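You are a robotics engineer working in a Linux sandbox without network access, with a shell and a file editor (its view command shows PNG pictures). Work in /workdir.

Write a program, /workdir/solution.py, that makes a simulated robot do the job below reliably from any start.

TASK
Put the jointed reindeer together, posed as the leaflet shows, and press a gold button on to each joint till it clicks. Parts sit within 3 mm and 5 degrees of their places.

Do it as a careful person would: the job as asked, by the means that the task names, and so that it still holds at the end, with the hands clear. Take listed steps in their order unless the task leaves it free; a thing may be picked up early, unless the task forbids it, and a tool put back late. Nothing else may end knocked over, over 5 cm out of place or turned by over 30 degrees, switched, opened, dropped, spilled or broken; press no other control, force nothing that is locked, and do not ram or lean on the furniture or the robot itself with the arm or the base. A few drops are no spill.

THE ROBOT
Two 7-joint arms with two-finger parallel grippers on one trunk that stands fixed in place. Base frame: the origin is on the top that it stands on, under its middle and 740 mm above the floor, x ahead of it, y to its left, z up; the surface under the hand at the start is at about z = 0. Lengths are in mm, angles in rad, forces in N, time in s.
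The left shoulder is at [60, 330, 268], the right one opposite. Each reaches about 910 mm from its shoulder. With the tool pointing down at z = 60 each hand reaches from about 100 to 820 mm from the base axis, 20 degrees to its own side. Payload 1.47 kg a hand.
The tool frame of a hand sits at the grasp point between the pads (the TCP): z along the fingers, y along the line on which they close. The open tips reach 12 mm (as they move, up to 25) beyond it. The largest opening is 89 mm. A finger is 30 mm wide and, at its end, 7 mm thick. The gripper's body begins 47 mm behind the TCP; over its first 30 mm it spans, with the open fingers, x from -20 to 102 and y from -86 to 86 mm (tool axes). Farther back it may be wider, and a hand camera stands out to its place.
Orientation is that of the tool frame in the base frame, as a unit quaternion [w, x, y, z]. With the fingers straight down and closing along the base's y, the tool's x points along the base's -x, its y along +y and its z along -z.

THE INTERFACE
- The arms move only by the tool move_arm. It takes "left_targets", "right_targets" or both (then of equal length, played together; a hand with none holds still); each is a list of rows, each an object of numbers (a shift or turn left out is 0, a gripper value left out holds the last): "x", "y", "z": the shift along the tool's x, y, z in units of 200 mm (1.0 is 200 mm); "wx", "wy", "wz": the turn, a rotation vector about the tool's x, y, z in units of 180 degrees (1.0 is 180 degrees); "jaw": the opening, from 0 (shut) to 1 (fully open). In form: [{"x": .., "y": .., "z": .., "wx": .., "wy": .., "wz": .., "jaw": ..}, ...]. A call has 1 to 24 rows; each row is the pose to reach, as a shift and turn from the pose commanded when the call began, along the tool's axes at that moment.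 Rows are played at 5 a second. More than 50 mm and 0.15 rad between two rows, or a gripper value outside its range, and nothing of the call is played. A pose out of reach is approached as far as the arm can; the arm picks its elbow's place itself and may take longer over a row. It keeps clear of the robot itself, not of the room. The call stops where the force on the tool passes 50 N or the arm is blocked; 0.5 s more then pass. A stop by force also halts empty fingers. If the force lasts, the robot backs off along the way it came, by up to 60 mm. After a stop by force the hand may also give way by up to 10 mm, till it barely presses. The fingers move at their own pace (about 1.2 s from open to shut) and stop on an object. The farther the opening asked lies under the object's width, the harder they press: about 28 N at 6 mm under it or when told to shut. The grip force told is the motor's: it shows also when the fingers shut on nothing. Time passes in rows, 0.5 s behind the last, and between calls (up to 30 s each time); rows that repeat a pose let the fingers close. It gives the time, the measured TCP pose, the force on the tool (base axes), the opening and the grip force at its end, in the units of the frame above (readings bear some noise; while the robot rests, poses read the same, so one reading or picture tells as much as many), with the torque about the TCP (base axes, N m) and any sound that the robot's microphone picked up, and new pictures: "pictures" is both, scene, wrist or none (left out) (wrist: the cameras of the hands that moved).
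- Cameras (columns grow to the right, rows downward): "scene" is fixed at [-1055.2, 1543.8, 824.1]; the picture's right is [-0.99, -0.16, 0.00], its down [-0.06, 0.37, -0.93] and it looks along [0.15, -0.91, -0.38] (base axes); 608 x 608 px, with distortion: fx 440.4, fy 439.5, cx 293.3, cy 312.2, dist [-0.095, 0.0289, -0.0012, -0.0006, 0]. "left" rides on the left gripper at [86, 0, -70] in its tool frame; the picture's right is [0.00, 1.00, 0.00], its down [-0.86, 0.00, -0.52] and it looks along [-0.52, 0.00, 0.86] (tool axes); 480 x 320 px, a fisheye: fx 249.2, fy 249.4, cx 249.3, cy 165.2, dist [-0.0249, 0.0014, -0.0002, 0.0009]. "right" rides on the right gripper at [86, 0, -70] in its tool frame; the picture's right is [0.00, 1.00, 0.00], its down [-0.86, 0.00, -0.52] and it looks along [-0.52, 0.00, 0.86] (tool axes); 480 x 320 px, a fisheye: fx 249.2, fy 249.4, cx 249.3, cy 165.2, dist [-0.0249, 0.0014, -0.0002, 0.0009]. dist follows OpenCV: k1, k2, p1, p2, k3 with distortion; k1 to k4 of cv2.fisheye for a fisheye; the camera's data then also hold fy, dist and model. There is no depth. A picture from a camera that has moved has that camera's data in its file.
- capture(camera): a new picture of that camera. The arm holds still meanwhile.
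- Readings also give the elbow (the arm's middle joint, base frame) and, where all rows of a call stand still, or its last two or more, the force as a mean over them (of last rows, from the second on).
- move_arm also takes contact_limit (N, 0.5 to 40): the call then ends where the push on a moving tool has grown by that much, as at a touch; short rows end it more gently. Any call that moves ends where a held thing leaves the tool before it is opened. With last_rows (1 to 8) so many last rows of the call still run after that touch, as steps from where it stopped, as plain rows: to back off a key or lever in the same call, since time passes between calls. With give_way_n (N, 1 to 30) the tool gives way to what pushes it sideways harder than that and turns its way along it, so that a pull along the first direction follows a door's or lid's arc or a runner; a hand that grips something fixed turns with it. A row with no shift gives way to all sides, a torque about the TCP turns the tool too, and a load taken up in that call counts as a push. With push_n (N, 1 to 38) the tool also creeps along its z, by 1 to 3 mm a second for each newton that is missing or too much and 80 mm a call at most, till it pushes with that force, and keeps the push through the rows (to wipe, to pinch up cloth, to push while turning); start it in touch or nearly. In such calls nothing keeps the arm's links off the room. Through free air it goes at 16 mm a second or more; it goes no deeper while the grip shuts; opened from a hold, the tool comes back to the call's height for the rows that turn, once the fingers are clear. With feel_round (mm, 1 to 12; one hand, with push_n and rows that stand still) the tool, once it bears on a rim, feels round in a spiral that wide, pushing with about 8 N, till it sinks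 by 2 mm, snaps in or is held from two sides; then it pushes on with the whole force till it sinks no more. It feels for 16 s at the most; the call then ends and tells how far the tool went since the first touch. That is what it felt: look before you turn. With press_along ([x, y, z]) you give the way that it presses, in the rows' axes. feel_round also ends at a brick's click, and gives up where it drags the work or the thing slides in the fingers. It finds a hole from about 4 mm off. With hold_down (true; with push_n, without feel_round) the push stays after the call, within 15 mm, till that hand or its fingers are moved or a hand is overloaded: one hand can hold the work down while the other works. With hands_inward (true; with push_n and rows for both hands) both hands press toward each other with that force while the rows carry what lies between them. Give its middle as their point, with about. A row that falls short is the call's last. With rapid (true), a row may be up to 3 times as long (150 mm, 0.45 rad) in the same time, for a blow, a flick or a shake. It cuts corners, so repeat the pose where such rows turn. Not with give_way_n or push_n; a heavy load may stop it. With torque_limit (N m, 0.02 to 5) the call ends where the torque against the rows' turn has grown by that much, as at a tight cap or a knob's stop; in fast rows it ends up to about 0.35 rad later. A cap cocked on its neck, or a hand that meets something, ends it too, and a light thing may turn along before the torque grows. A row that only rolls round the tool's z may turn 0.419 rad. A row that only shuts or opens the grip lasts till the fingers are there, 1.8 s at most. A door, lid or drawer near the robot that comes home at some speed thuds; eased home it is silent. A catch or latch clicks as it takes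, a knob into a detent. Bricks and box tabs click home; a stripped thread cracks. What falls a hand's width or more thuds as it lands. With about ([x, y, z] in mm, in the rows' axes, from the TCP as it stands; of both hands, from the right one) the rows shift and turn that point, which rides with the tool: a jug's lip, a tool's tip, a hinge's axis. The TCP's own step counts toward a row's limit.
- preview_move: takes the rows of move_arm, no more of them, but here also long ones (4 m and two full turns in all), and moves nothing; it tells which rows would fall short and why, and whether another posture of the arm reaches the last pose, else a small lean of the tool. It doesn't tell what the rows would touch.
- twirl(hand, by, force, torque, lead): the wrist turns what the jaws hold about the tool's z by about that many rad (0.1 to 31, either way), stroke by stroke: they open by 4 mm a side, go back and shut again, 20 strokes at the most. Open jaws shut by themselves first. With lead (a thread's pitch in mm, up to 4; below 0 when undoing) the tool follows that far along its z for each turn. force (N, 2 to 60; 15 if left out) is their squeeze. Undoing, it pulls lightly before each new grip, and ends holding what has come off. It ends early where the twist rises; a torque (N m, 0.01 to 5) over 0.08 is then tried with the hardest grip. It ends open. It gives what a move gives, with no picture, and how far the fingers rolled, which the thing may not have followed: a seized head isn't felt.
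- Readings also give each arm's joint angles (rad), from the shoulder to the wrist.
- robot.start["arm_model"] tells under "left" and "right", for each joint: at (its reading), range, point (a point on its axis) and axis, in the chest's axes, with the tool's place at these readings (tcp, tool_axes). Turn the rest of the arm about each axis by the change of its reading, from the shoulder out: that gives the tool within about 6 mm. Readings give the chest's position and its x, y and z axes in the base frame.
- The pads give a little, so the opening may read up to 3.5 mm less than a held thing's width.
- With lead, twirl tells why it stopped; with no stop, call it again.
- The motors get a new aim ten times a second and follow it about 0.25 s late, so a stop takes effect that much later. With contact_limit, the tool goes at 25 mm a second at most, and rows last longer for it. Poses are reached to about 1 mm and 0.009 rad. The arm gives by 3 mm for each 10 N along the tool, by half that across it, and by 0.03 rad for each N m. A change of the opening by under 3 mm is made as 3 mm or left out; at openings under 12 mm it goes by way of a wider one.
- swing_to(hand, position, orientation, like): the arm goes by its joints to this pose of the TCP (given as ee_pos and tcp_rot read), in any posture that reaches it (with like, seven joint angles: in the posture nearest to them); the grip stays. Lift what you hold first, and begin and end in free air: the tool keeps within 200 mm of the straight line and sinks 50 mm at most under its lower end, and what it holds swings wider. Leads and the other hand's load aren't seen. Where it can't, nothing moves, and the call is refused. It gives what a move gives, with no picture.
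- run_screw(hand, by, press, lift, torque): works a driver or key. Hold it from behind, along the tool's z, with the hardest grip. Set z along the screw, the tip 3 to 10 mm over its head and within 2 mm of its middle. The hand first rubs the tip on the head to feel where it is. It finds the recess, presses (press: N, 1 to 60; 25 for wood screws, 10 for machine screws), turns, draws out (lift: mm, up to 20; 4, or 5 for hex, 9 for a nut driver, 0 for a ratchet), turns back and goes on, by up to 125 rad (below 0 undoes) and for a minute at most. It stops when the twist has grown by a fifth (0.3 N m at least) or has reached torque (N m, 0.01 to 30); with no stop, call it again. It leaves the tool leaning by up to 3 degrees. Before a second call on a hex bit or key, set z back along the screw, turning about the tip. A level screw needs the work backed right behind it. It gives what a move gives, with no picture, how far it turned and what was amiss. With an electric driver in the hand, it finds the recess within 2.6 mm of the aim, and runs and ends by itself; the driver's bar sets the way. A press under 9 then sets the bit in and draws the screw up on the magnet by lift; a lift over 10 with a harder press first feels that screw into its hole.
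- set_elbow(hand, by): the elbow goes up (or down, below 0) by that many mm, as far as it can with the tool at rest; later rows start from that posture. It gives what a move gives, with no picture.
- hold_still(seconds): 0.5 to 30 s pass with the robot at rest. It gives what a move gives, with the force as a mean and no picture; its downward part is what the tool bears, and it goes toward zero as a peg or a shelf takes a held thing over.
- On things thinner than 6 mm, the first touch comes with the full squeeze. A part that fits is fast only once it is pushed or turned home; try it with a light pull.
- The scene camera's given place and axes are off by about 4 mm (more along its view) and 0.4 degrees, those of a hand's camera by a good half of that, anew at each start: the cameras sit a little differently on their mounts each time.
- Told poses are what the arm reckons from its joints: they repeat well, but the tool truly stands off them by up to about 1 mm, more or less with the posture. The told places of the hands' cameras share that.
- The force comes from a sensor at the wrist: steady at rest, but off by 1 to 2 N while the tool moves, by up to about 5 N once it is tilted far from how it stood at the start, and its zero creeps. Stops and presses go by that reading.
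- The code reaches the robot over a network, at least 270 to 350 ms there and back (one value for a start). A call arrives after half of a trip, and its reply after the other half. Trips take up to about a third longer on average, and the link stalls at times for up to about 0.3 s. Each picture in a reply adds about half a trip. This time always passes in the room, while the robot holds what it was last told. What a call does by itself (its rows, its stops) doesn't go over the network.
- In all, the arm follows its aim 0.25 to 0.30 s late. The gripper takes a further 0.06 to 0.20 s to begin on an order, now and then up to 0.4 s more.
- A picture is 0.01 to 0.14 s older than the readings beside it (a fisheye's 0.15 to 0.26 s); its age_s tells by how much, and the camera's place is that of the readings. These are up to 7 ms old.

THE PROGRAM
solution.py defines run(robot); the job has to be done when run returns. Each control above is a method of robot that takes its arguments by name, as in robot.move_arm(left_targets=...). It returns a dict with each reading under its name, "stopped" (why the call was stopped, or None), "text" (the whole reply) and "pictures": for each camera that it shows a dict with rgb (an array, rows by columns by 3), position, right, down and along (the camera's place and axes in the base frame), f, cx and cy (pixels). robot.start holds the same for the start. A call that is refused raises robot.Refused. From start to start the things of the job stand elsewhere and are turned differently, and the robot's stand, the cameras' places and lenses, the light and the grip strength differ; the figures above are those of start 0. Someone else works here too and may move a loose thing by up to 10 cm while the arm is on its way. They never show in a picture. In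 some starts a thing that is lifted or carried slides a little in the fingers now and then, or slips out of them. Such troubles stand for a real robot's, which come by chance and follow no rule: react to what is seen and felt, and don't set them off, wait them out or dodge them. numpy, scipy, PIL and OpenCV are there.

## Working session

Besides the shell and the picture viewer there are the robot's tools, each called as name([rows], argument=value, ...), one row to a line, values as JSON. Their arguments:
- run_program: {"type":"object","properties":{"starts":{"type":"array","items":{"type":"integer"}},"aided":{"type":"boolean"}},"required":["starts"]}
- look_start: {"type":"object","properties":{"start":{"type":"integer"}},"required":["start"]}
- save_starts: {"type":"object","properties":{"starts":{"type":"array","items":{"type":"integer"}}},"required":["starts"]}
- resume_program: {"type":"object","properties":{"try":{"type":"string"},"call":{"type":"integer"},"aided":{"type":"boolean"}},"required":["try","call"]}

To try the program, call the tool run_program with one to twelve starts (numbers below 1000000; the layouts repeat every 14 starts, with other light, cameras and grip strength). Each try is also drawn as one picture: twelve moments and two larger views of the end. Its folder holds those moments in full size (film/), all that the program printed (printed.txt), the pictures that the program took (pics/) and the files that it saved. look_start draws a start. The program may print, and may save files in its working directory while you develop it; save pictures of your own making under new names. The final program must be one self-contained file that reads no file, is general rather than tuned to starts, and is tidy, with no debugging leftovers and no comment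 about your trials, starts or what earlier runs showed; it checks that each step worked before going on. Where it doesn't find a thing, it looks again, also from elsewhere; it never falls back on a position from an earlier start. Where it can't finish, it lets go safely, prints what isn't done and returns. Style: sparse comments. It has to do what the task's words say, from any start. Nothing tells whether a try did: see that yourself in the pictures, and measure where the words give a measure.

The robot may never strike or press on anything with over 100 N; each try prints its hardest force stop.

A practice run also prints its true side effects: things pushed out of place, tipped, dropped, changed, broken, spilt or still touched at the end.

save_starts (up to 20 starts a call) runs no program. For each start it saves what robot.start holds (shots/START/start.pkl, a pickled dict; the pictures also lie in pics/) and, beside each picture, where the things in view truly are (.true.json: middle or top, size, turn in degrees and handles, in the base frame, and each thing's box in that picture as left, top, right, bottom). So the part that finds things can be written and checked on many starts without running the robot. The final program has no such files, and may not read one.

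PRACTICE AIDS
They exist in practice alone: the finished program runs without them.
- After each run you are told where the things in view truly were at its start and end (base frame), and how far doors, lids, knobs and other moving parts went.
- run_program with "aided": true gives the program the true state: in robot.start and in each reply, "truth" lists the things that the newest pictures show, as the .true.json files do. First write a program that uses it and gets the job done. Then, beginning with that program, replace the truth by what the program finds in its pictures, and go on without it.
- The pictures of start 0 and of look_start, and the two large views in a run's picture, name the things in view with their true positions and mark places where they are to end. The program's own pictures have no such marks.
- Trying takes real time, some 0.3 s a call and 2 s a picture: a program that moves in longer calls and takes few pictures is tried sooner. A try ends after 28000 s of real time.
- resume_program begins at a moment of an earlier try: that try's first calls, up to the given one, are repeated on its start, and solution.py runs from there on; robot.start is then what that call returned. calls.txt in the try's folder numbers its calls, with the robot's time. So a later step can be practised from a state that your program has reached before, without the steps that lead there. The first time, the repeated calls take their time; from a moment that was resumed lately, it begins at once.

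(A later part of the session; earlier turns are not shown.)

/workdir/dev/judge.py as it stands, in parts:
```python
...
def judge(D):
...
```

View /tmp/a.png

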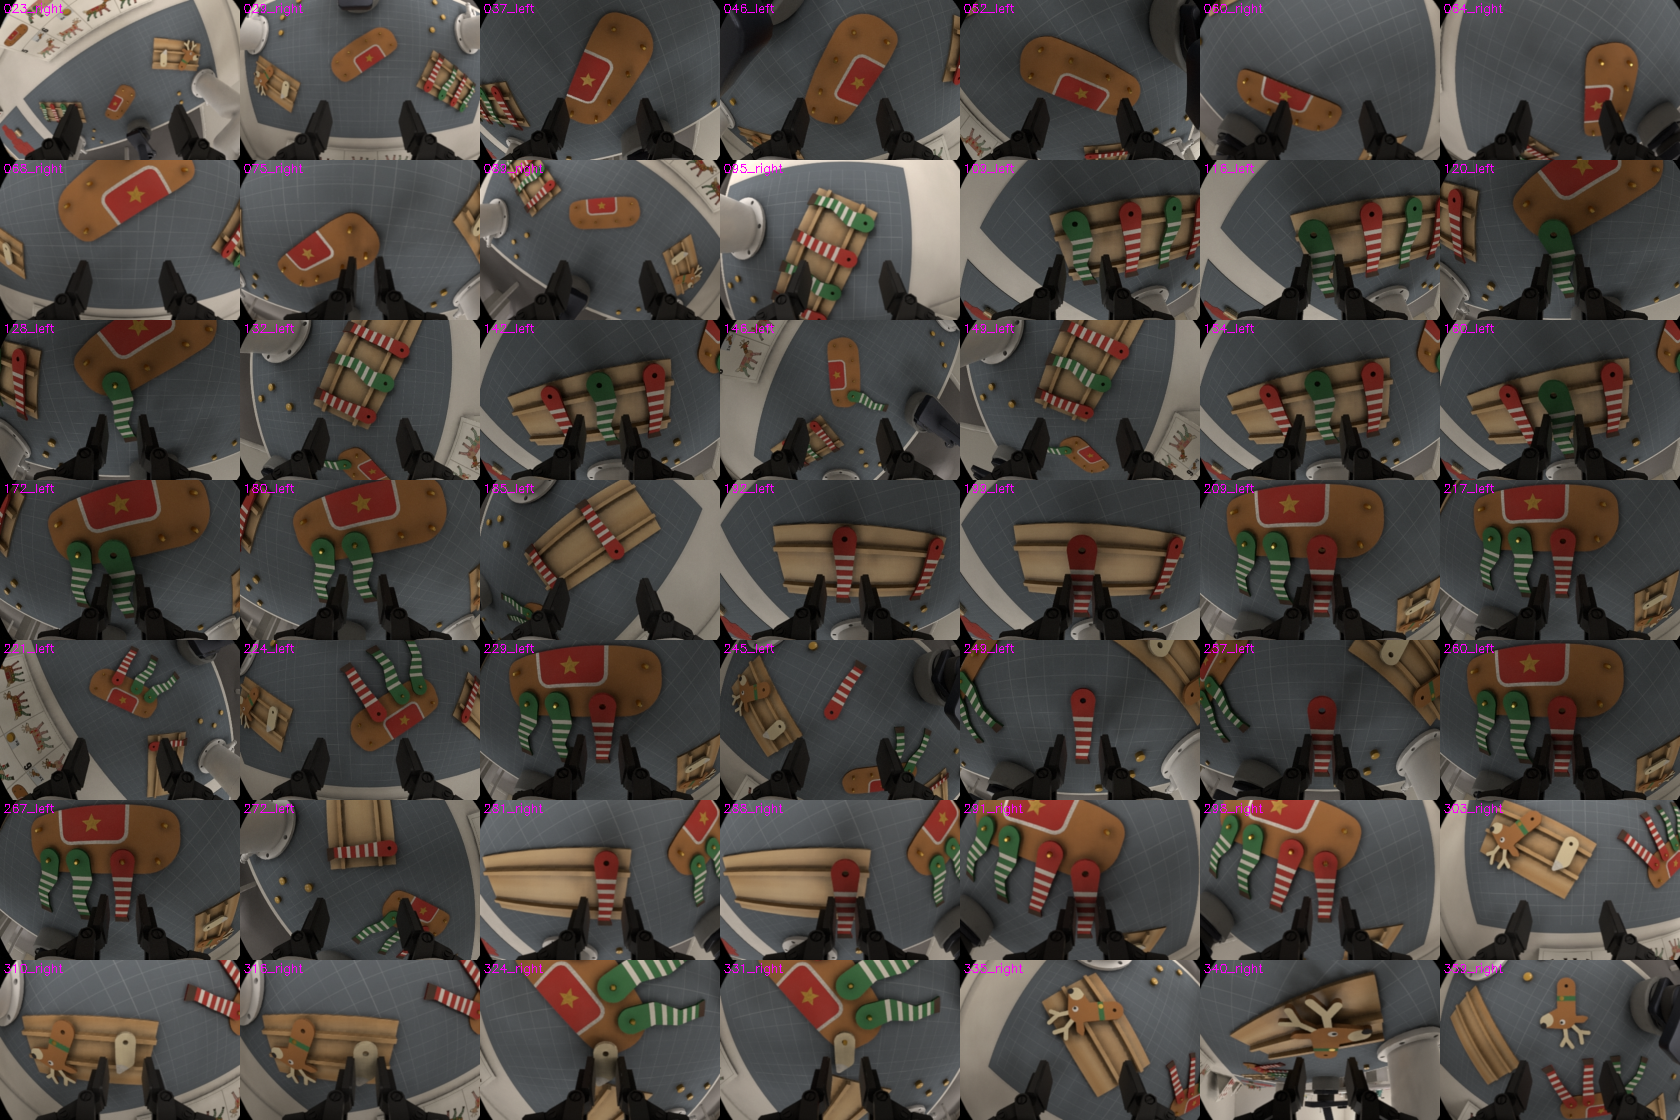

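```bash
cd /workdir; cmp solution.py runs/046_start404/solution.py && echo same; ls runs | tail -3; cat dev/dbg.py | head -60
```

```text
same
046_start407
046_start408
046_start409
from vis import *
from cam import load
from PIL import Image
np.set_printoptions(suppress=True,precision=2,linewidth=200)
def overlay(v,items,k=2,crop=None):
    im=cv2.resize(v.rgb*(0.6+0.4*v.clear[...,None]),None,fx=k,fy=k,interpolation=cv2.INTER_CUBIC).clip(0,255).astype(np.uint8)
    for m,T in items:
        s=np.linalg.inv(v.pose)@T; pts,uv,ac,w=v.match(m,s,2); pu=v.pixels(carry(s,pts)); e=((pu-uv)*ac).sum(1)
        for u,ee,ww in zip(pu,e,w): cv2.circle(im,tuple(int(round(x)) for x in (u+.5)*k-.5),1,(0,255,255) if abs(ee)<1 and ww>.2 else (255,0,255),-1)
    return im
def grid(ims,cols,out='/tmp/m.png'):
    ims=list(ims)+[ims[0]*0]*(-len(ims)%cols)
    Image.fromarray(np.vstack([np.hstack(ims[i:i+cols]) for i in range(0,len(ims),cols)])).save(out)
import pickle
def views(folder):
    out={}
    with open(folder+'/views.pkl','rb') as f:
        while True:
            try: d=pickle.load(f)
            except EOFError: return out
            v=View.__new__(View); v.__dict__.update(d); v.rgb=cv2.imdecode(d['rgb'],1).astype(np.float32); v.clear=cv2.imdecode(d['clear'],0); out[d['n']]=v
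```

View /tmp/b.png

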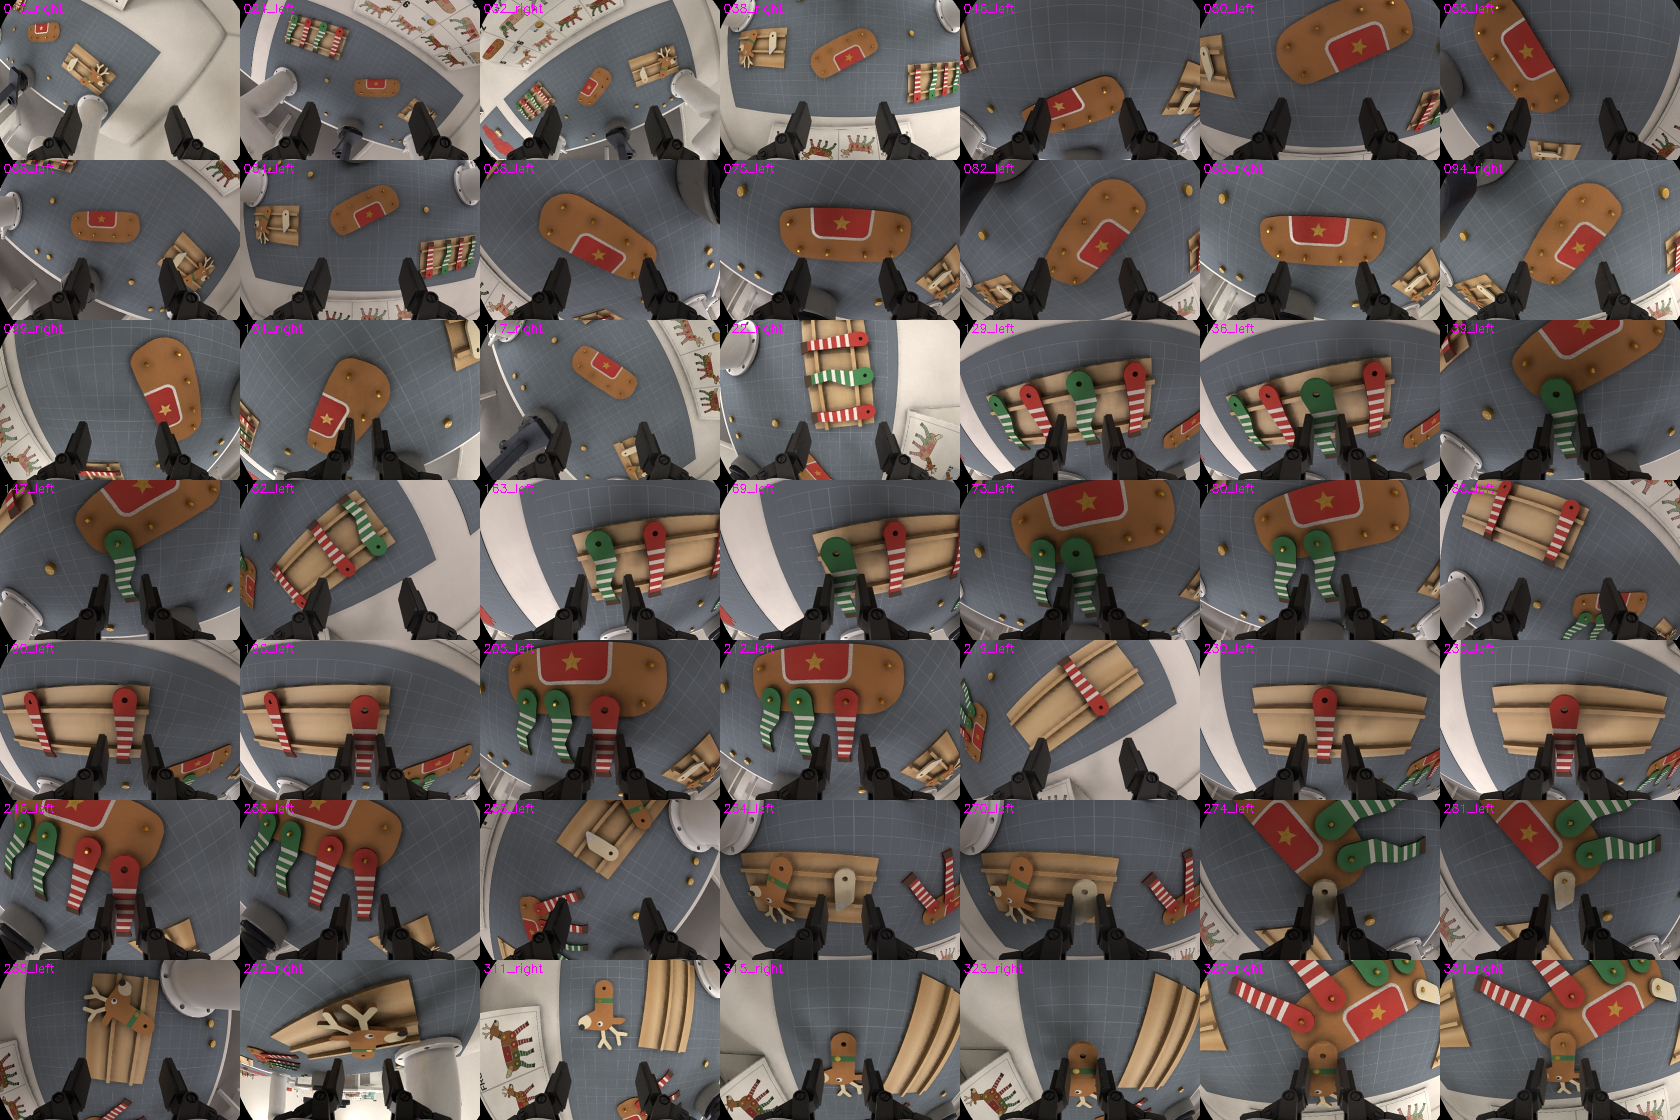

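```bash
cd /workdir; cmp solution.py runs/046_start404/solution.py && echo same; ls runs | tail -2
```

```text
same
046_start408
046_start409
```

run_program(starts=[410,411,412,413,414,416,418,421,422,424])

```text
start 410: the program ran to its end; ended at 795 s after 456 calls; force stops 0; side effects: none; picture: runs/047_start410/film.png
truly, at the start (base frame, mm): reindeer body middle [214.0, -278.0, 7.0], turned -57.0 degrees; reindeer hind leg middle [234.0, 38.0, 14.0], turned -98.0 degrees; reindeer hind leg middle [218.0, -75.0, 14.0], turned -98.0 degrees; reindeer foreleg middle [225.0, -19.0, 14.0], turned -98.0 degrees; reindeer foreleg middle [209.0, -132.0, 14.0], turned -98.0 degrees; reindeer tail middle [276.0, -465.0, 14.0], turned -93.0 degrees; reindeer head middle [286.0, -561.0, 14.0], turned -93.0 degrees; snap button middle [92.0, -500.0, 5.0], turned -82.0 degrees; snap button middle [148.0, -575.0, 5.0], turned -60.0 degrees; snap button middle [48.0, -486.0, 5.0], turned -62.0 degrees; snap button middle [20.0, -73.0, 5.0], turned -104.0 degrees; leaflet middle [492.0, -225.0, 131.0], turned -88.0 degrees; ribbed rest middle [221.0, -47.0, 6.0], turned -8.0 degrees; ribbed rest middle [285.0, -521.0, 6.0], turned -3.0 degrees
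truly, at the end (base frame, mm): reindeer body middle [262.0, -260.0, 7.0], turned -84.0 degrees; reindeer hind leg middle [201.0, -194.0, 6.0], turned -105.0 degrees; reindeer hind leg middle [201.0, -245.0, 6.0], turned -83.0 degrees; reindeer foreleg middle [217.0, -341.0, 6.0], turned -59.0 degrees; reindeer foreleg middle [206.0, -291.0, 6.0], turned -82.0 degrees; reindeer tail middle [283.0, -178.0, 6.0], turned -35.0 degrees; reindeer head middle [326.0, -347.0, 6.0], turned -94.0 degrees; snap button middle [273.0, -193.0, 13.0], turned 38.0 degrees; snap button middle [251.0, -321.0, 13.0], turned -95.0 degrees; snap button middle [287.0, -319.0, 13.0], turned -120.0 degrees; snap button middle [239.0, -205.0, 13.0], turned -54.0 degrees; snap button middle [245.0, -286.0, 13.0], turned 58.0 degrees; snap button middle [240.0, -240.0, 13.0], turned 40.0 degrees; leaflet middle [492.0, -225.0, 131.0], turned -88.0 degrees; gift tag bundle middle [237.0, 475.0, 11.0], turned -86.0 degrees; ribbed rest middle [285.0, -521.0, 6.0], turned -3.0 degrees
truly, parts that move: red mailer right lid wing turns from 90 (shut) to 0 (open) degrees: 0 at the start, 0 to 0 on the way, 0 at the end; red mailer right inner wall turns from 90 (shut) to 0 (open) degrees: 0 at the start, 0 to 0 on the way, 0 at the end; red mailer right back ear turns from 90 (shut) to 0 (open) degrees: 0 at the start, 0 to 0 on the way, 0 at the end; red mailer right wall top turns from 90 (shut) to 0 (open) degrees: 0 at the start, 0 to 0 on the way, 0 at the end
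The reindeer is finished.

start 411: the program ran to its end; ended at 1004 s after 550 calls; force stops 0; side effects: none; picture: runs/047_start411/film.png
truly, at the start (base frame, mm): reindeer body middle [140.0, 31.0, 7.0], turned -60.0 degrees; reindeer hind leg middle [230.0, 372.0, 14.0], turned -97.0 degrees; reindeer hind leg middle [216.0, 259.0, 14.0], turned -97.0 degrees; reindeer foreleg middle [222.0, 315.0, 14.0], turned -97.0 degrees; reindeer foreleg middle [209.0, 202.0, 14.0], turned -97.0 degrees; reindeer tail middle [194.0, -181.0, 14.0], turned -75.0 degrees; reindeer head middle [235.0, -270.0, 14.0], turned -75.0 degrees; snap button middle [72.0, 182.0, 5.0], turned -63.0 degrees; snap button middle [89.0, -137.0, 5.0], turned -53.0 degrees; snap button middle [74.0, -201.0, 5.0], turned -104.0 degrees; snap button middle [78.0, 215.0, 5.0], turned -85.0 degrees; leaflet middle [517.0, -46.0, 131.0], turned -95.0 degrees; ribbed rest middle [221.0, -232.0, 6.0], turned 15.0 degrees; ribbed rest middle [219.0, 287.0, 6.0], turned -7.0 degrees
truly, at the end (base frame, mm): reindeer body middle [211.0, 45.0, 7.0], turned -60.0 degrees; reindeer hind leg middle [149.0, 35.0, 6.0], turned -60.0 degrees; reindeer hind leg middle [129.0, 81.0, 6.0], turned -83.0 degrees; reindeer foreleg middle [172.0, -6.0, 6.0], turned -60.0 degrees; reindeer foreleg middle [202.0, -47.0, 6.0], turned -37.0 degrees; reindeer tail middle [197.0, 128.0, 6.0], turned -12.0 degrees; reindeer head middle [305.0, -8.0, 6.0], turned -69.0 degrees; snap button middle [168.0, 86.0, 13.0], turned -86.0 degrees; snap button middle [207.0, 14.0, 13.0], turned 117.0 degrees; snap button middle [258.0, 2.0, 13.0], turned 158.0 degrees; snap button middle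 [226.0, -15.0, 13.0], turned -86.0 degrees; snap button middle [195.0, 110.0, 13.0], turned 166.0 degrees; snap button middle [184.0, 54.0, 13.0], turned 145.0 degrees; ribbed rest middle [219.0, 287.0, 6.0], turned -7.0 degrees; ribbed rest middle [221.0, -232.0, 6.0], turned 15.0 degrees; leaflet middle [517.0, -46.0, 131.0], turned -95.0 degrees
The reindeer is finished.

start 412: the program ran to its end; ended at 1033 s after 568 calls; force stops 0; side effects: none; picture: runs/047_start412/film.png
truly, at the start (base frame, mm): reindeer body middle [208.0, 11.0, 7.0], turned -98.0 degrees; reindeer hind leg middle [192.0, 385.0, 14.0], turned -85.0 degrees; reindeer hind leg middle [201.0, 272.0, 14.0], turned -85.0 degrees; reindeer foreleg middle [196.0, 328.0, 14.0], turned -85.0 degrees; reindeer foreleg middle [205.0, 214.0, 14.0], turned -85.0 degrees; reindeer tail middle [253.0, -197.0, 14.0], turned -115.0 degrees; reindeer head middle [227.0, -290.0, 14.0], turned -115.0 degrees; snap button middle [71.0, 189.0, 5.0], turned -54.0 degrees; snap button middle [95.0, -182.0, 5.0], turned -53.0 degrees; snap button middle [25.0, 257.0, 5.0], turned -110.0 degrees; snap button middle [90.0, -257.0, 5.0], turned -89.0 degrees; snap button middle [25.0, 215.0, 5.0], turned -80.0 degrees; leaflet middle [511.0, -23.0, 131.0], turned -94.0 degrees; ribbed rest middle [198.0, 300.0, 6.0], turned 5.0 degrees; ribbed rest middle [241.0, -253.0, 6.0], turned -25.0 degrees
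truly, at the end (base frame, mm): reindeer body middle [208.0, 11.0, 7.0], turned -98.0 degrees; reindeer hind leg middle [152.0, 41.0, 6.0], turned -98.0 degrees; reindeer hind leg middle [165.0, 89.0, 6.0], turned -119.0 degrees; reindeer foreleg middle [144.0, -57.0, 6.0], turned -75.0 degrees; reindeer foreleg middle [145.0, -6.0, 6.0], turned -99.0 degrees; reindeer tail middle [248.0, 85.0, 6.0], turned -48.0 degrees; reindeer head middle [249.0, -89.0, 5.0], turned -108.0 degrees; snap button middle [199.0, 69.0, 13.0], turned -31.0 degrees; snap button middle [191.0, 35.0, 13.0], turned -84.0 degrees; snap button middle [218.0, -53.0, 13.0], turned 67.0 degrees; snap button middle [182.0, -46.0, 13.0], turned -130.0 degrees; snap button middle [235.0, 72.0, 13.0], turned -108.0 degrees; snap button middle [185.0, -11.0, 13.0], turned -21.0 degrees; ribbed rest middle [241.0, -253.0, 6.0], turned -25.0 degrees; ribbed rest middle [198.0, 300.0, 6.0], turned 5.0 degrees; leaflet middle [511.0, -23.0, 131.0], turned -94.0 degrees
truly, parts that move: red mailer right inner wall turns from 90 (shut) to 0 (open) degrees: 0 at the start, 0 to 0 on the way, 0 at the end
Trying again: the button is not where it was
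The reindeer is finished.

start 413: the program ran to its end; ended at 937 s after 501 calls; force stops 0; side effects: none; picture: runs/047_start413/film.png
truly, at the start (base frame, mm): reindeer body middle [186.0, -363.0, 7.0], turned -91.0 degrees; reindeer hind leg middle [169.0, -49.0, 14.0], turned -103.0 degrees; reindeer hind leg middle [144.0, -160.0, 14.0], turned -103.0 degrees; reindeer foreleg middle [156.0, -105.0, 14.0], turned -103.0 degrees; reindeer foreleg middle [130.0, -216.0, 14.0], turned -103.0 degrees; reindeer tail middle [174.0, -605.0, 14.0], turned -98.0 degrees; reindeer head middle [177.0, -702.0, 14.0], turned -98.0 degrees; snap button middle [176.0, -509.0, 5.0], turned -101.0 degrees; snap button middle [-13.0, -244.0, 5.0], turned -65.0 degrees; snap button middle [31.0, -474.0, 5.0], turned -77.0 degrees; snap button middle [23.0, -200.0, 5.0], turned -69.0 degrees; snap button middle [-7.0, -562.0, 5.0], turned -68.0 degrees; snap button middle [6.0, -111.0, 5.0], turned -86.0 degrees; leaflet middle [514.0, -256.0, 131.0], turned -89.0 degrees; ribbed rest middle [179.0, -662.0, 6.0], turned -8.0 degrees; ribbed rest middle [150.0, -132.0, 6.0], turned -13.0 degrees
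truly, at the end (base frame, mm): reindeer body middle [276.0, -370.0, 7.0], turned -99.0 degrees; reindeer hind leg middle [221.0, -338.0, 6.0], turned -99.0 degrees; reindeer hind leg middle [236.0, -290.0, 6.0], turned -121.0 degrees; reindeer foreleg middle [211.0, -436.0, 6.0], turned -75.0 degrees; reindeer foreleg middle [213.0, -386.0, 6.0], turned -97.0 degrees; reindeer tail middle [318.0, -297.0, 6.0], turned -50.0 degrees; reindeer head middle [315.0, -470.0, 6.0], turned -109.0 degrees; snap button middle [269.0, -311.0, 13.0], turned -42.0 degrees; snap button middle [305.0, -309.0, 13.0], turned 86.0 degrees; snap button middle [253.0, -391.0, 13.0], turned -136.0 degrees; snap button middle [285.0, -433.0, 13.0], turned -159.0 degrees; snap button middle [261.0, -345.0, 13.0], turned 52.0 degrees; snap button middle [249.0, -425.0, 13.0], turned 65.0 degrees; gift tag bundle middle [237.0, 375.0, 11.0], turned -86.0 degrees; leaflet middle [514.0, -256.0, 131.0], turned -89.0 degrees; red mailer right lid wing middle [253.0, 494.0, 1.0], turned to 0.0 degrees (shut 90.0, open 0.0)
truly, parts that move: red mailer right lid wing turns from 90 (shut) to 0 (open) degrees: 0 at the start, 0 to 0 on the way, 0 at the end; red mailer right back ear turns from 90 (shut) to 0 (open) degrees: 0 at the start, 0 to 0 on the way, 0 at the end; red mailer right inner wall turns from 90 (shut) to 0 (open) degrees: 0 at the start, 0 to 0 on the way, 0 at the end; red mailer right wall top turns from 90 (shut) to 0 (open) degrees: 0 at the start, 0 to 0 on the way, 0 at the end; red mailer right outer wall turns from 90 (shut) to 0 (open) degrees: -0 at the start, -0 to -0 on the way, -0 at the end
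The reindeer is finished.

start 414: the program ran to its end; ended at 1302 s after 675 calls; force stops 0; side effects: none; picture: runs/047_start414/film.png
truly, at the start (base frame, mm): reindeer body middle [214.0, -5.0, 7.0], turned -62.0 degrees; reindeer hind leg middle [268.0, 360.0, 14.0], turned -83.0 degrees; reindeer hind leg middle [282.0, 247.0, 14.0], turned -83.0 degrees; reindeer foreleg middle [274.0, 303.0, 14.0], turned -83.0 degrees; reindeer foreleg middle [288.0, 190.0, 14.0], turned -83.0 degrees; reindeer tail middle [182.0, -182.0, 14.0], turned -97.0 degrees; reindeer head middle [186.0, -279.0, 14.0], turned -97.0 degrees; snap button middle [70.0, -113.0, 5.0], turned -123.0 degrees; snap button middle [9.0, -221.0, 5.0], turned -123.0 degrees; snap button middle [13.0, 117.0, 5.0], turned -63.0 degrees; snap button middle [21.0, -259.0, 5.0], turned -80.0 degrees; snap button middle [157.0, 166.0, 5.0], turned -99.0 degrees; leaflet middle [509.0, -15.0, 131.0], turned -88.0 degrees; ribbed rest middle [278.0, 275.0, 6.0], turned 7.0 degrees; ribbed rest middle [187.0, -239.0, 6.0], turned -7.0 degrees
truly, at the end (base frame, mm): reindeer body middle [231.0, 4.0, 7.0], turned -62.0 degrees; reindeer hind leg middle [168.0, -4.0, 6.0], turned -62.0 degrees; reindeer hind leg middle [151.0, 42.0, 6.0], turned -84.0 degrees; reindeer foreleg middle [218.0, -88.0, 6.0], turned -39.0 degrees; reindeer foreleg middle [190.0, -46.0, 6.0], turned -62.0 degrees; reindeer tail middle [220.0, 87.0, 6.0], turned -13.0 degrees; reindeer head middle [323.0, -52.0, 5.0], turned -71.0 degrees; snap button middle [190.0, 46.0, 13.0], turned -124.0 degrees; snap button middle [225.0, -27.0, 13.0], turned -151.0 degrees; snap button middle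 [243.0, -57.0, 13.0], turned -64.0 degrees; snap button middle [204.0, 14.0, 13.0], turned -96.0 degrees; snap button middle [276.0, -42.0, 13.0], turned -93.0 degrees; snap button middle [217.0, 70.0, 13.0], turned 51.0 degrees; ribbed rest middle [278.0, 275.0, 6.0], turned 7.0 degrees; ribbed rest middle [187.0, -239.0, 6.0], turned -7.0 degrees; leaflet middle [509.0, -15.0, 131.0], turned -88.0 degrees
Trying again: stopped (left hand): the held thing left the tool; the commanded pose is now the measured one
Trying again: the foreleg is not where it was
Trying again: stopped in row 4 (right hand): the held thing left the tool; the commanded pose is now the measured one
Trying again: the fingers met something
Trying again: the arm fell short
The reindeer is finished.

start 416: the program ran to its end; ended at 1144 s after 611 calls; force stops 0; side effects: none; picture: runs/047_start416/film.png
truly, at the start (base frame, mm): reindeer body middle [192.0, -23.0, 7.0], turned -91.0 degrees; reindeer hind leg middle [305.0, 335.0, 14.0], turned -109.0 degrees; reindeer hind leg middle [267.0, 228.0, 14.0], turned -109.0 degrees; reindeer foreleg middle [285.0, 281.0, 14.0], turned -109.0 degrees; reindeer foreleg middle [247.0, 174.0, 14.0], turned -109.0 degrees; reindeer tail middle [204.0, -204.0, 14.0], turned -85.0 degrees; reindeer head middle [228.0, -298.0, 14.0], turned -85.0 degrees; snap button middle [32.0, -131.0, 5.0], turned -70.0 degrees; snap button middle [164.0, 278.0, 5.0], turned -112.0 degrees; snap button middle [47.0, -176.0, 5.0], turned -73.0 degrees; snap button middle [140.0, 242.0, 5.0], turned -115.0 degrees; snap button middle [75.0, -222.0, 5.0], turned -99.0 degrees; snap button middle [27.0, 210.0, 5.0], turned -115.0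 degrees; leaflet middle [506.0, -10.0, 131.0], turned -90.0 degrees; ribbed rest middle [221.0, -258.0, 6.0], turned 5.0 degrees; ribbed rest middle [276.0, 255.0, 6.0], turned -19.0 degrees
truly, at the end (base frame, mm): reindeer body middle [215.0, -13.0, 7.0], turned -94.0 degrees; reindeer hind leg middle [167.0, 62.0, 6.0], turned -115.0 degrees; reindeer hind leg middle [158.0, 14.0, 6.0], turned -94.0 degrees; reindeer foreleg middle [154.0, -34.0, 6.0], turned -92.0 degrees; reindeer foreleg middle [156.0, -85.0, 6.0], turned -69.0 degrees; reindeer tail middle [250.0, 64.0, 6.0], turned -45.0 degrees; reindeer head middle [263.0, -109.0, 6.0], turned -102.0 degrees; snap button middle [230.0, -75.0, 13.0], turned 108.0 degrees; snap button middle [194.0, -71.0, 13.0], turned -173.0 degrees; snap button middle [202.0, 45.0, 13.0], turned -133.0 degrees; snap button middle [197.0, 10.0, 13.0], turned 49.0 degrees; snap button middle [238.0, 51.0, 13.0], turned -104.0 degrees; snap button middle [194.0, -36.0, 13.0], turned -56.0 degrees; ribbed rest middle [276.0, 255.0, 6.0], turned -19.0 degrees; ribbed rest middle [221.0, -258.0, 6.0], turned 5.0 degrees; leaflet middle [506.0, -10.0, 131.0], turned -90.0 degrees
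The reindeer is finished.

start 418: the program ran to its end; ended at 1057 s after 597 calls; force stops 0; side effects: none; picture: runs/047_start418/film.png
truly, at the start (base frame, mm): reindeer body middle [147.0, 11.0, 7.0], turned -56.0 degrees; reindeer hind leg middle [260.0, 346.0, 14.0], turned -115.0 degrees; reindeer hind leg middle [212.0, 242.0, 14.0], turned -115.0 degrees; reindeer foreleg middle [236.0, 294.0, 14.0], turned -115.0 degrees; reindeer foreleg middle [188.0, 190.0, 14.0], turned -115.0 degrees; reindeer tail middle [236.0, -202.0, 14.0], turned -119.0 degrees; reindeer head middle [202.0, -293.0, 14.0], turned -119.0 degrees; snap button middle [-7.0, -158.0, 5.0], turned -72.0 degrees; snap button middle [78.0, 183.0, 5.0], turned -86.0 degrees; snap button middle [33.0, -209.0, 5.0], turned -62.0 degrees; snap button middle [34.0, 222.0, 5.0], turned -99.0 degrees; snap button middle [77.0, -210.0, 5.0], turned -90.0 degrees; snap button middle [-5.0, 199.0, 5.0], turned -92.0 degrees; leaflet middle [521.0, -47.0, 131.0], turned -91.0 degrees; ribbed rest middle [224.0, 268.0, 6.0], turned -25.0 degrees; ribbed rest middle [219.0, -257.0, 6.0], turned -29.0 degrees
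truly, at the end (base frame, mm): reindeer body middle [236.0, 9.0, 7.0], turned -57.0 degrees; reindeer hind leg middle [174.0, -5.0, 6.0], turned -56.0 degrees; reindeer hind leg middle [152.0, 39.0, 6.0], turned -77.0 degrees; reindeer foreleg middle [200.0, -44.0, 6.0], turned -56.0 degrees; reindeer foreleg middle [232.0, -84.0, 6.0], turned -34.0 degrees; reindeer tail middle [216.0, 92.0, 6.0], turned -7.0 degrees; reindeer head middle [332.0, -38.0, 5.0], turned -66.0 degrees; snap button middle [254.0, -50.0, 13.0], turned 48.0 degrees; snap button middle [191.0, 47.0, 13.0], turned -86.0 degrees; snap button middle [216.0, 73.0, 13.0], turned -151.0 degrees; snap button middle [208.0, 17.0, 13.0], turned 12.0 degrees; snap button middle [285.0, -32.0, 13.0], turned 61.0 degrees; snap button middle [233.0, -22.0, 13.0], turned 148.0 degrees; ribbed rest middle [224.0, 268.0, 6.0], turned -25.0 degrees; ribbed rest middle [219.0, -257.0, 6.0], turned -29.0 degrees; leaflet middle [521.0, -47.0, 131.0], turned -91.0 degrees
Trying again: the button is not where it was
The reindeer is finished.

start 421: the program ran to its end; ended at 775 s after 461 calls; force stops 0; side effects: none; picture: runs/047_start421/film.png
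truly, at the start (base frame, mm): reindeer body middle [144.0, -75.0, 7.0], turned 93.0 degrees; reindeer hind leg middle [215.0, -455.0, 14.0], turned 91.0 degrees; reindeer hind leg middle [213.0, -341.0, 14.0], turned 91.0 degrees; reindeer foreleg middle [214.0, -397.0, 14.0], turned 91.0 degrees; reindeer foreleg middle [212.0, -283.0, 14.0], turned 91.0 degrees; reindeer tail middle [231.0, 81.0, 14.0], turned 91.0 degrees; reindeer head middle [214.0, 177.0, 14.0], turned 91.0 degrees; snap button middle [288.0, 18.0, 5.0], turned 99.0 degrees; snap button middle [288.0, -201.0, 5.0], turned 69.0 degrees; snap button middle [312.0, 105.0, 5.0], turned 107.0 degrees; snap button middle [331.0, -169.0, 5.0], turned 91.0 degrees; snap button middle [368.0, 130.0, 5.0], turned 87.0 degrees; snap button middle [372.0, -349.0, 5.0], turned 56.0 degrees; ribbed rest middle [214.0, -369.0, 6.0], turned -179.0 degrees; ribbed rest middle [218.0, 137.0, 6.0], turned -179.0 degrees
truly, at the end (base frame, mm): reindeer body middle [177.0, -93.0, 7.0], turned 79.0 degrees; reindeer hind leg middle [231.0, -124.0, 6.0], turned 81.0 degrees; reindeer hind leg middle [216.0, -173.0, 6.0], turned 59.0 degrees; reindeer foreleg middle [245.0, -28.0, 6.0], turned 104.0 degrees; reindeer foreleg middle [240.0, -79.0, 6.0], turned 81.0 degrees; reindeer tail middle [134.0, -165.0, 6.0], turned 129.0 degrees; reindeer head middle [141.0, 9.0, 5.0], turned 70.0 degrees; snap button middle [170.0, -29.0, 13.0], turned 99.0 degrees; snap button middle [147.0, -153.0, 13.0], turned -50.0 degrees; snap button middle [192.0, -118.0, 13.0], turned -43.0 degrees; snap button middle [183.0, -151.0, 13.0], turned -149.0 degrees; snap button middle [201.0, -72.0, 13.0], turned -32.0 degrees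; snap button middle [205.0, -38.0, 13.0], turned -124.0 degrees; ribbed rest middle [214.0, -369.0, 6.0], turned -179.0 degrees; ribbed rest middle [218.0, 139.0, 6.0], turned -179.0 degrees
truly, parts that move: red mailer right inner wall turns from 90 (shut) to 0 (open) degrees: 0 at the start, 0 to 0 on the way, 0 at the end; red mailer right wall top turns from 90 (shut) to 0 (open) degrees: 0 at the start, 0 to 0 on the way, 0 at the end
The reindeer is finished.

start 422: the program ran to its end; ended at 1122 s after 598 calls; force stops 0; side effects: none; picture: runs/047_start422/film.png
truly, at the start (base frame, mm): reindeer body middle [192.0, 2.0, 7.0], turned -87.0 degrees; reindeer hind leg middle [186.0, 339.0, 14.0], turned -84.0 degrees; reindeer hind leg middle [198.0, 226.0, 14.0], turned -84.0 degrees; reindeer foreleg middle [192.0, 282.0, 14.0], turned -84.0 degrees; reindeer foreleg middle [204.0, 169.0, 14.0], turned -84.0 degrees; reindeer tail middle [233.0, -185.0, 14.0], turned -58.0 degrees; reindeer head middle [297.0, -258.0, 14.0], turned -58.0 degrees; snap button middle [113.0, -170.0, 5.0], turned -89.0 degrees; snap button middle [134.0, -131.0, 5.0], turned -68.0 degrees; snap button middle [53.0, -145.0, 5.0], turned -105.0 degrees; snap button middle [78.0, 226.0, 5.0], turned -121.0 degrees; leaflet middle [501.0, -8.0, 131.0], turned -88.0 degrees; ribbed rest middle [273.0, -226.0, 6.0], turned 32.0 degrees; ribbed rest middle [195.0, 254.0, 6.0], turned 6.0 degrees
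truly, at the end (base frame, mm): reindeer body middle [216.0, 18.0, 7.0], turned -88.0 degrees; reindeer hind leg middle [156.0, 38.0, 6.0], turned -88.0 degrees; reindeer hind leg middle [160.0, 88.0, 6.0], turned -110.0 degrees; reindeer foreleg middle [165.0, -59.0, 6.0], turned -65.0 degrees; reindeer foreleg middle [158.0, -10.0, 6.0], turned -87.0 degrees; reindeer tail middle [242.0, 98.0, 6.0], turned -39.0 degrees; reindeer head middle [274.0, -73.0, 6.0], turned -97.0 degrees; snap button middle [197.0, 74.0, 13.0], turned -149.0 degrees; snap button middle [201.0, -42.0, 13.0], turned -82.0 degrees; snap button middle [237.0, -43.0, 13.0], turned 112.0 degrees; snap button middle [196.0, 39.0, 13.0], turned 54.0 degrees; snap button middle [232.0, 83.0, 13.0], turned 15.0 degrees; snap button middle [198.0, -7.0, 13.0], turned 165.0 degrees; ribbed rest middle [273.0, -227.0, 6.0], turned 32.0 degrees; ribbed rest middle [195.0, 254.0, 6.0], turned 6.0 degrees; leaflet middle [501.0, -8.0, 131.0], turned -88.0 degrees
The reindeer is finished.

start 424: the program ran to its end; ended at 954 s after 523 calls; force stops 0; side effects: none; picture: runs/047_start424/film.png
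truly, at the start (base frame, mm): reindeer body middle [214.0, -278.0, 7.0], turned -57.0 degrees; reindeer hind leg middle [234.0, 38.0, 14.0], turned -98.0 degrees; reindeer hind leg middle [218.0, -75.0, 14.0], turned -98.0 degrees; reindeer foreleg middle [225.0, -19.0, 14.0], turned -98.0 degrees; reindeer foreleg middle [209.0, -132.0, 14.0], turned -98.0 degrees; reindeer tail middle [276.0, -465.0, 14.0], turned -93.0 degrees; reindeer head middle [286.0, -561.0, 14.0], turned -93.0 degrees; snap button middle [92.0, -500.0, 5.0], turned -82.0 degrees; snap button middle [148.0, -575.0, 5.0], turned -60.0 degrees; snap button middle [48.0, -486.0, 5.0], turned -62.0 degrees; leaflet middle [492.0, -225.0, 131.0], turned -88.0 degrees; ribbed rest middle [285.0, -521.0, 6.0], turned -3.0 degrees; ribbed rest middle [221.0, -47.0, 6.0], turned -8.0 degrees
truly, at the end (base frame, mm): reindeer body middle [263.0, -261.0, 7.0], turned -85.0 degrees; reindeer hind leg middle [203.0, -245.0, 6.0], turned -84.0 degrees; reindeer hind leg middle [204.0, -195.0, 6.0], turned -107.0 degrees; reindeer foreleg middle [215.0, -342.0, 6.0], turned -61.0 degrees; reindeer foreleg middle [206.0, -291.0, 6.0], turned -84.0 degrees; reindeer tail middle [285.0, -180.0, 6.0], turned -36.0 degrees; reindeer head middle [324.0, -350.0, 6.0], turned -96.0 degrees; snap button middle [286.0, -321.0, 13.0], turned -83.0 degrees; snap button middle [242.0, -242.0, 13.0], turned -75.0 degrees; snap button middle [242.0, -206.0, 13.0], turned 60.0 degrees; snap button middle [245.0, -287.0, 13.0], turned 147.0 degrees; snap button middle [276.0, -196.0, 13.0], turned 57.0 degrees; snap button middle [250.0, -322.0, 13.0], turned 97.0 degrees; leaflet middle [492.0, -225.0, 131.0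], turned -88.0 degrees; gift tag bundle middle [237.0, 475.0, 11.0], turned -86.0 degrees; ribbed rest middle [285.0, -521.0, 6.0], turned -3.0 degrees
truly, parts that move: red mailer right inner wall turns from 90 (shut) to 0 (open) degrees: 0 at the start, 0 to 0 on the way, 0 at the end; red mailer right back ear turns from 90 (shut) to 0 (open) degrees: 0 at the start, 0 to 0 on the way, 0 at the end; red mailer right wall top turns from 90 (shut) to 0 (open) degrees: 0 at the start, 0 to 0 on the way, 0 at the end; red mailer right lid wing turns from 90 (shut) to 0 (open) degrees: 0 at the start, 0 to 0 on the way, 0 at the end
Trying again: the button is not where it was
The reindeer is finished.
```

```bash
cd /workdir/dev; python3 - <<'EOF'
from judge import judge
judge({
410:((262,-260,-84),[('h',201,-194,-105),('h',201,-245,-83),('f',217,-341,-59),('f',206,-291,-82),('t',283,-178,-35),('d',326,-347,-94)],[(273,-193),(251,-321),(287,-319),(239,-205),(245,-286),(240,-240)]),
411:((211,45,-60),[('h',149,35,-60),('h',129,81,-83),('f',172,-6,-60),('f',202,-47,-37),('t',197,128,-12),('d',305,-8,-69)],[(168,86),(207,14),(258,2),(226,-15),(195,110),(184,54)]),
412:((208,11,-98),[('h',152,41,-98),('h',165,89,-119),('f',144,-57,-75),('f',145,-6,-99),('t',248,85,-48),('d',249,-89,-108)],[(199,69),(191,35),(218,-53),(182,-46),(235,72),(185,-11)]),
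413:((276,-370,-99),[('h',221,-338,-99),('h',236,-290,-121),('f',211,-436,-75),('f',213,-386,-97),('t',318,-297,-50),('d',315,-470,-109)],[(269,-311),(305,-309),(253,-391),(285,-433),(261,-345),(249,-425)]),
414:((231,4,-62),[('h',168,-4,-62),('h',151,42,-84),('f',218,-88,-39),('f',190,-46,-62),('t',220,87,-13),('d',323,-52,-71)],[(190,46),(225,-27),(243,-57),(204,14),(276,-42),(217,70)]),
416:((215,-13,-94),[('h',167,62,-115),('h',158,14,-94),('f',154,-34,-92),('f',156,-85,-69),('t',250,64,-45),('d',263,-109,-102)],[(230,-75),(194,-71),(202,45),(197,10),(238,51),(194,-36)]),
418:((236,9,-57),[('h',174,-5,-56),('h',152,39,-77),('f',200,-44,-56),('f',232,-84,-34),('t',216,92,-7),('d',332,-38,-66)],[(254,-50),(191,47),(216,73),(208,17),(285,-32),(233,-22)]),
421:((177,-93,79),[('h',231,-124,81),('h',216,-173,59),('f',245,-28,104),('f',240,-79,81),('t',134,-165,129),('d',141,9,70)],[(170,-29),(147,-153),(192,-118),(183,-151),(201,-72),(205,-38)]),
422:((216,18,-88),[('h',156,38,-88),('h',160,88,-110),('f',165,-59,-65),('f',158,-10,-87),('t',242,98,-39),('d',274,-73,-97)],[(197,74),(201,-42),(237,-43),(196,39),(232,83),(198,-7)]),
424:((263,-261,-85),[('h',203,-245,-84),('h',204,-195,-107),('f',215,-342,-61),('f',206,-291,-84),('t',285,-180,-36),('d',324,-350,-96)],[(286,-321),(242,-242),(242,-206),(245,-287),(276,-196),(250,-322)]),
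})
import cv2,glob,numpy as np
ims=[]
for r in sorted(glob.glob('/workdir/runs/04[67]_*')):
    f=sorted(glob.glob(r+'/pics/*.png'))[-1]
    im=cv2.imread(f)[20:260,100:400].copy(); cv2.putText(im,r[-3:],(3,14),0,.5,(255,0,255)); ims.append(im)
cv2.imwrite('/tmp/ends.jpg',np.vstack([np.hstack(ims[i:i+5]) for i in range(0,20,5)]),[1,85])
EOF
cd /workdir; cmp solution.py runs/047_start424/solution.py && echo same; grep -nE "truth|open\(|pickle|imwrite|LOG|sleep" solution.py; python3 -m pyflakes solution.py 2>&1 | head
```

```text
410 worst angle 2.0 deg, button off peg 2.0 mm, part middle off median 0.8 mm
411 worst angle 1.3 deg, button off peg 1.6 mm, part middle off median 0.9 mm
412 worst angle 1.4 deg, button off peg 2.1 mm, part middle off median 0.9 mm
413 worst angle 2.0 deg, button off peg 1.7 mm, part middle off median 1.9 mm
414 worst angle 0.9 deg, button off peg 1.9 mm, part middle off median 1.0 mm
416 worst angle 2.0 deg, button off peg 1.9 mm, part middle off median 1.0 mm
418 worst angle 2.4 deg, button off peg 2.0 mm, part middle off median 1.8 mm
421 worst angle 2.4 deg, button off peg 2.2 mm, part middle off median 1.9 mm
422 worst angle 1.0 deg, button off peg 2.0 mm, part middle off median 1.0 mm
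424 worst angle 1.4 deg, button off peg 2.2 mm, part middle off median 2.0 mm
same
python3.13: No module named pyflakes
```

View /tmp/ends.jpg

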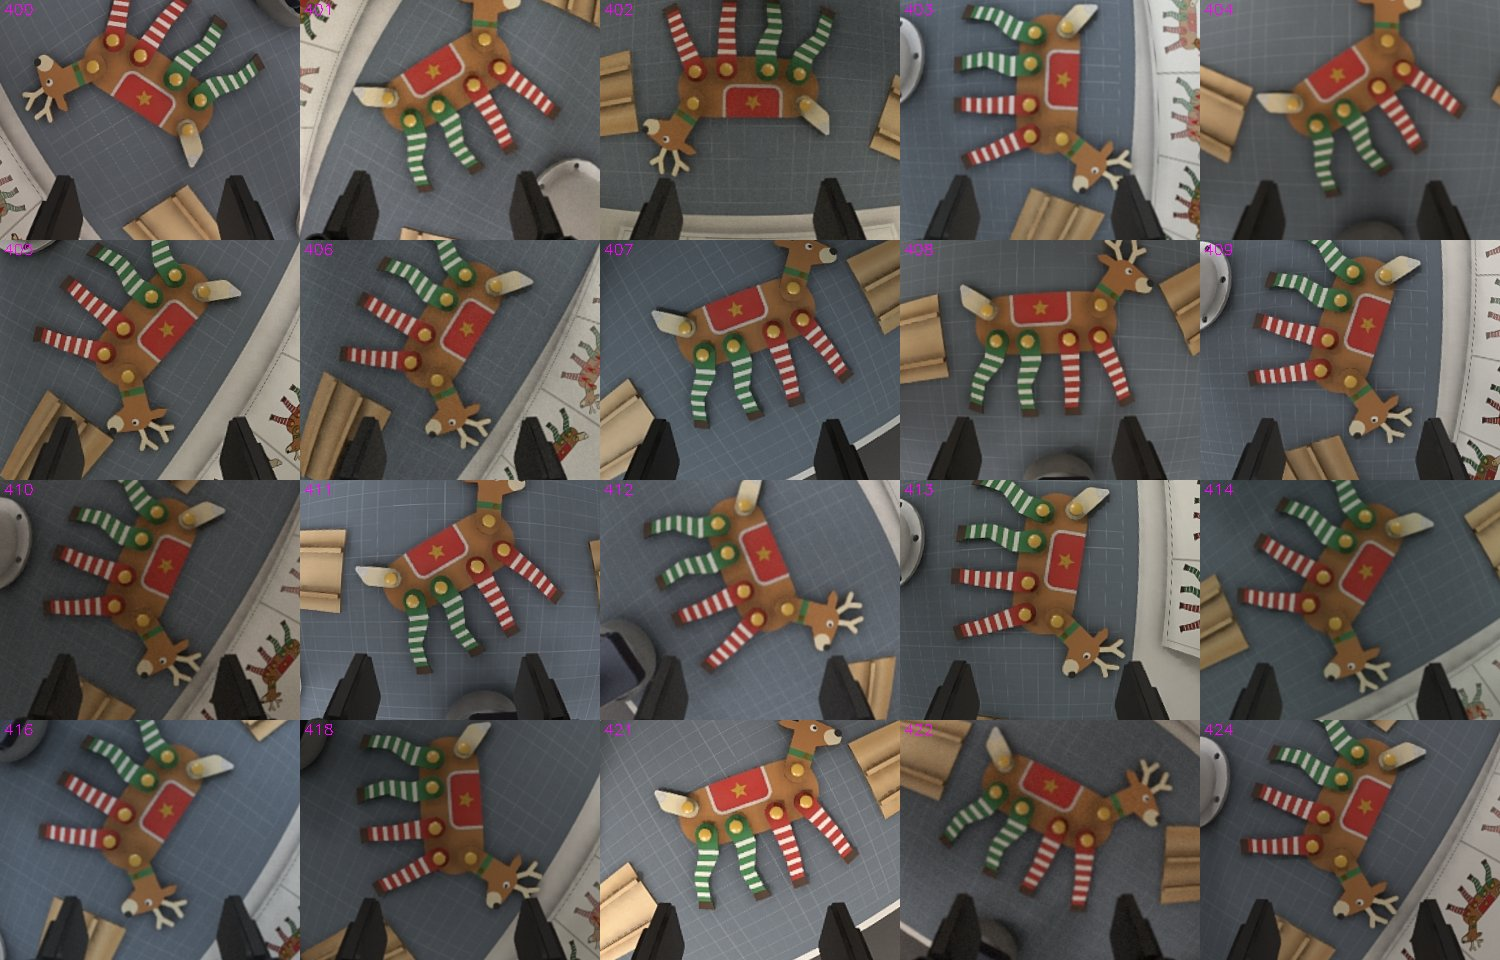

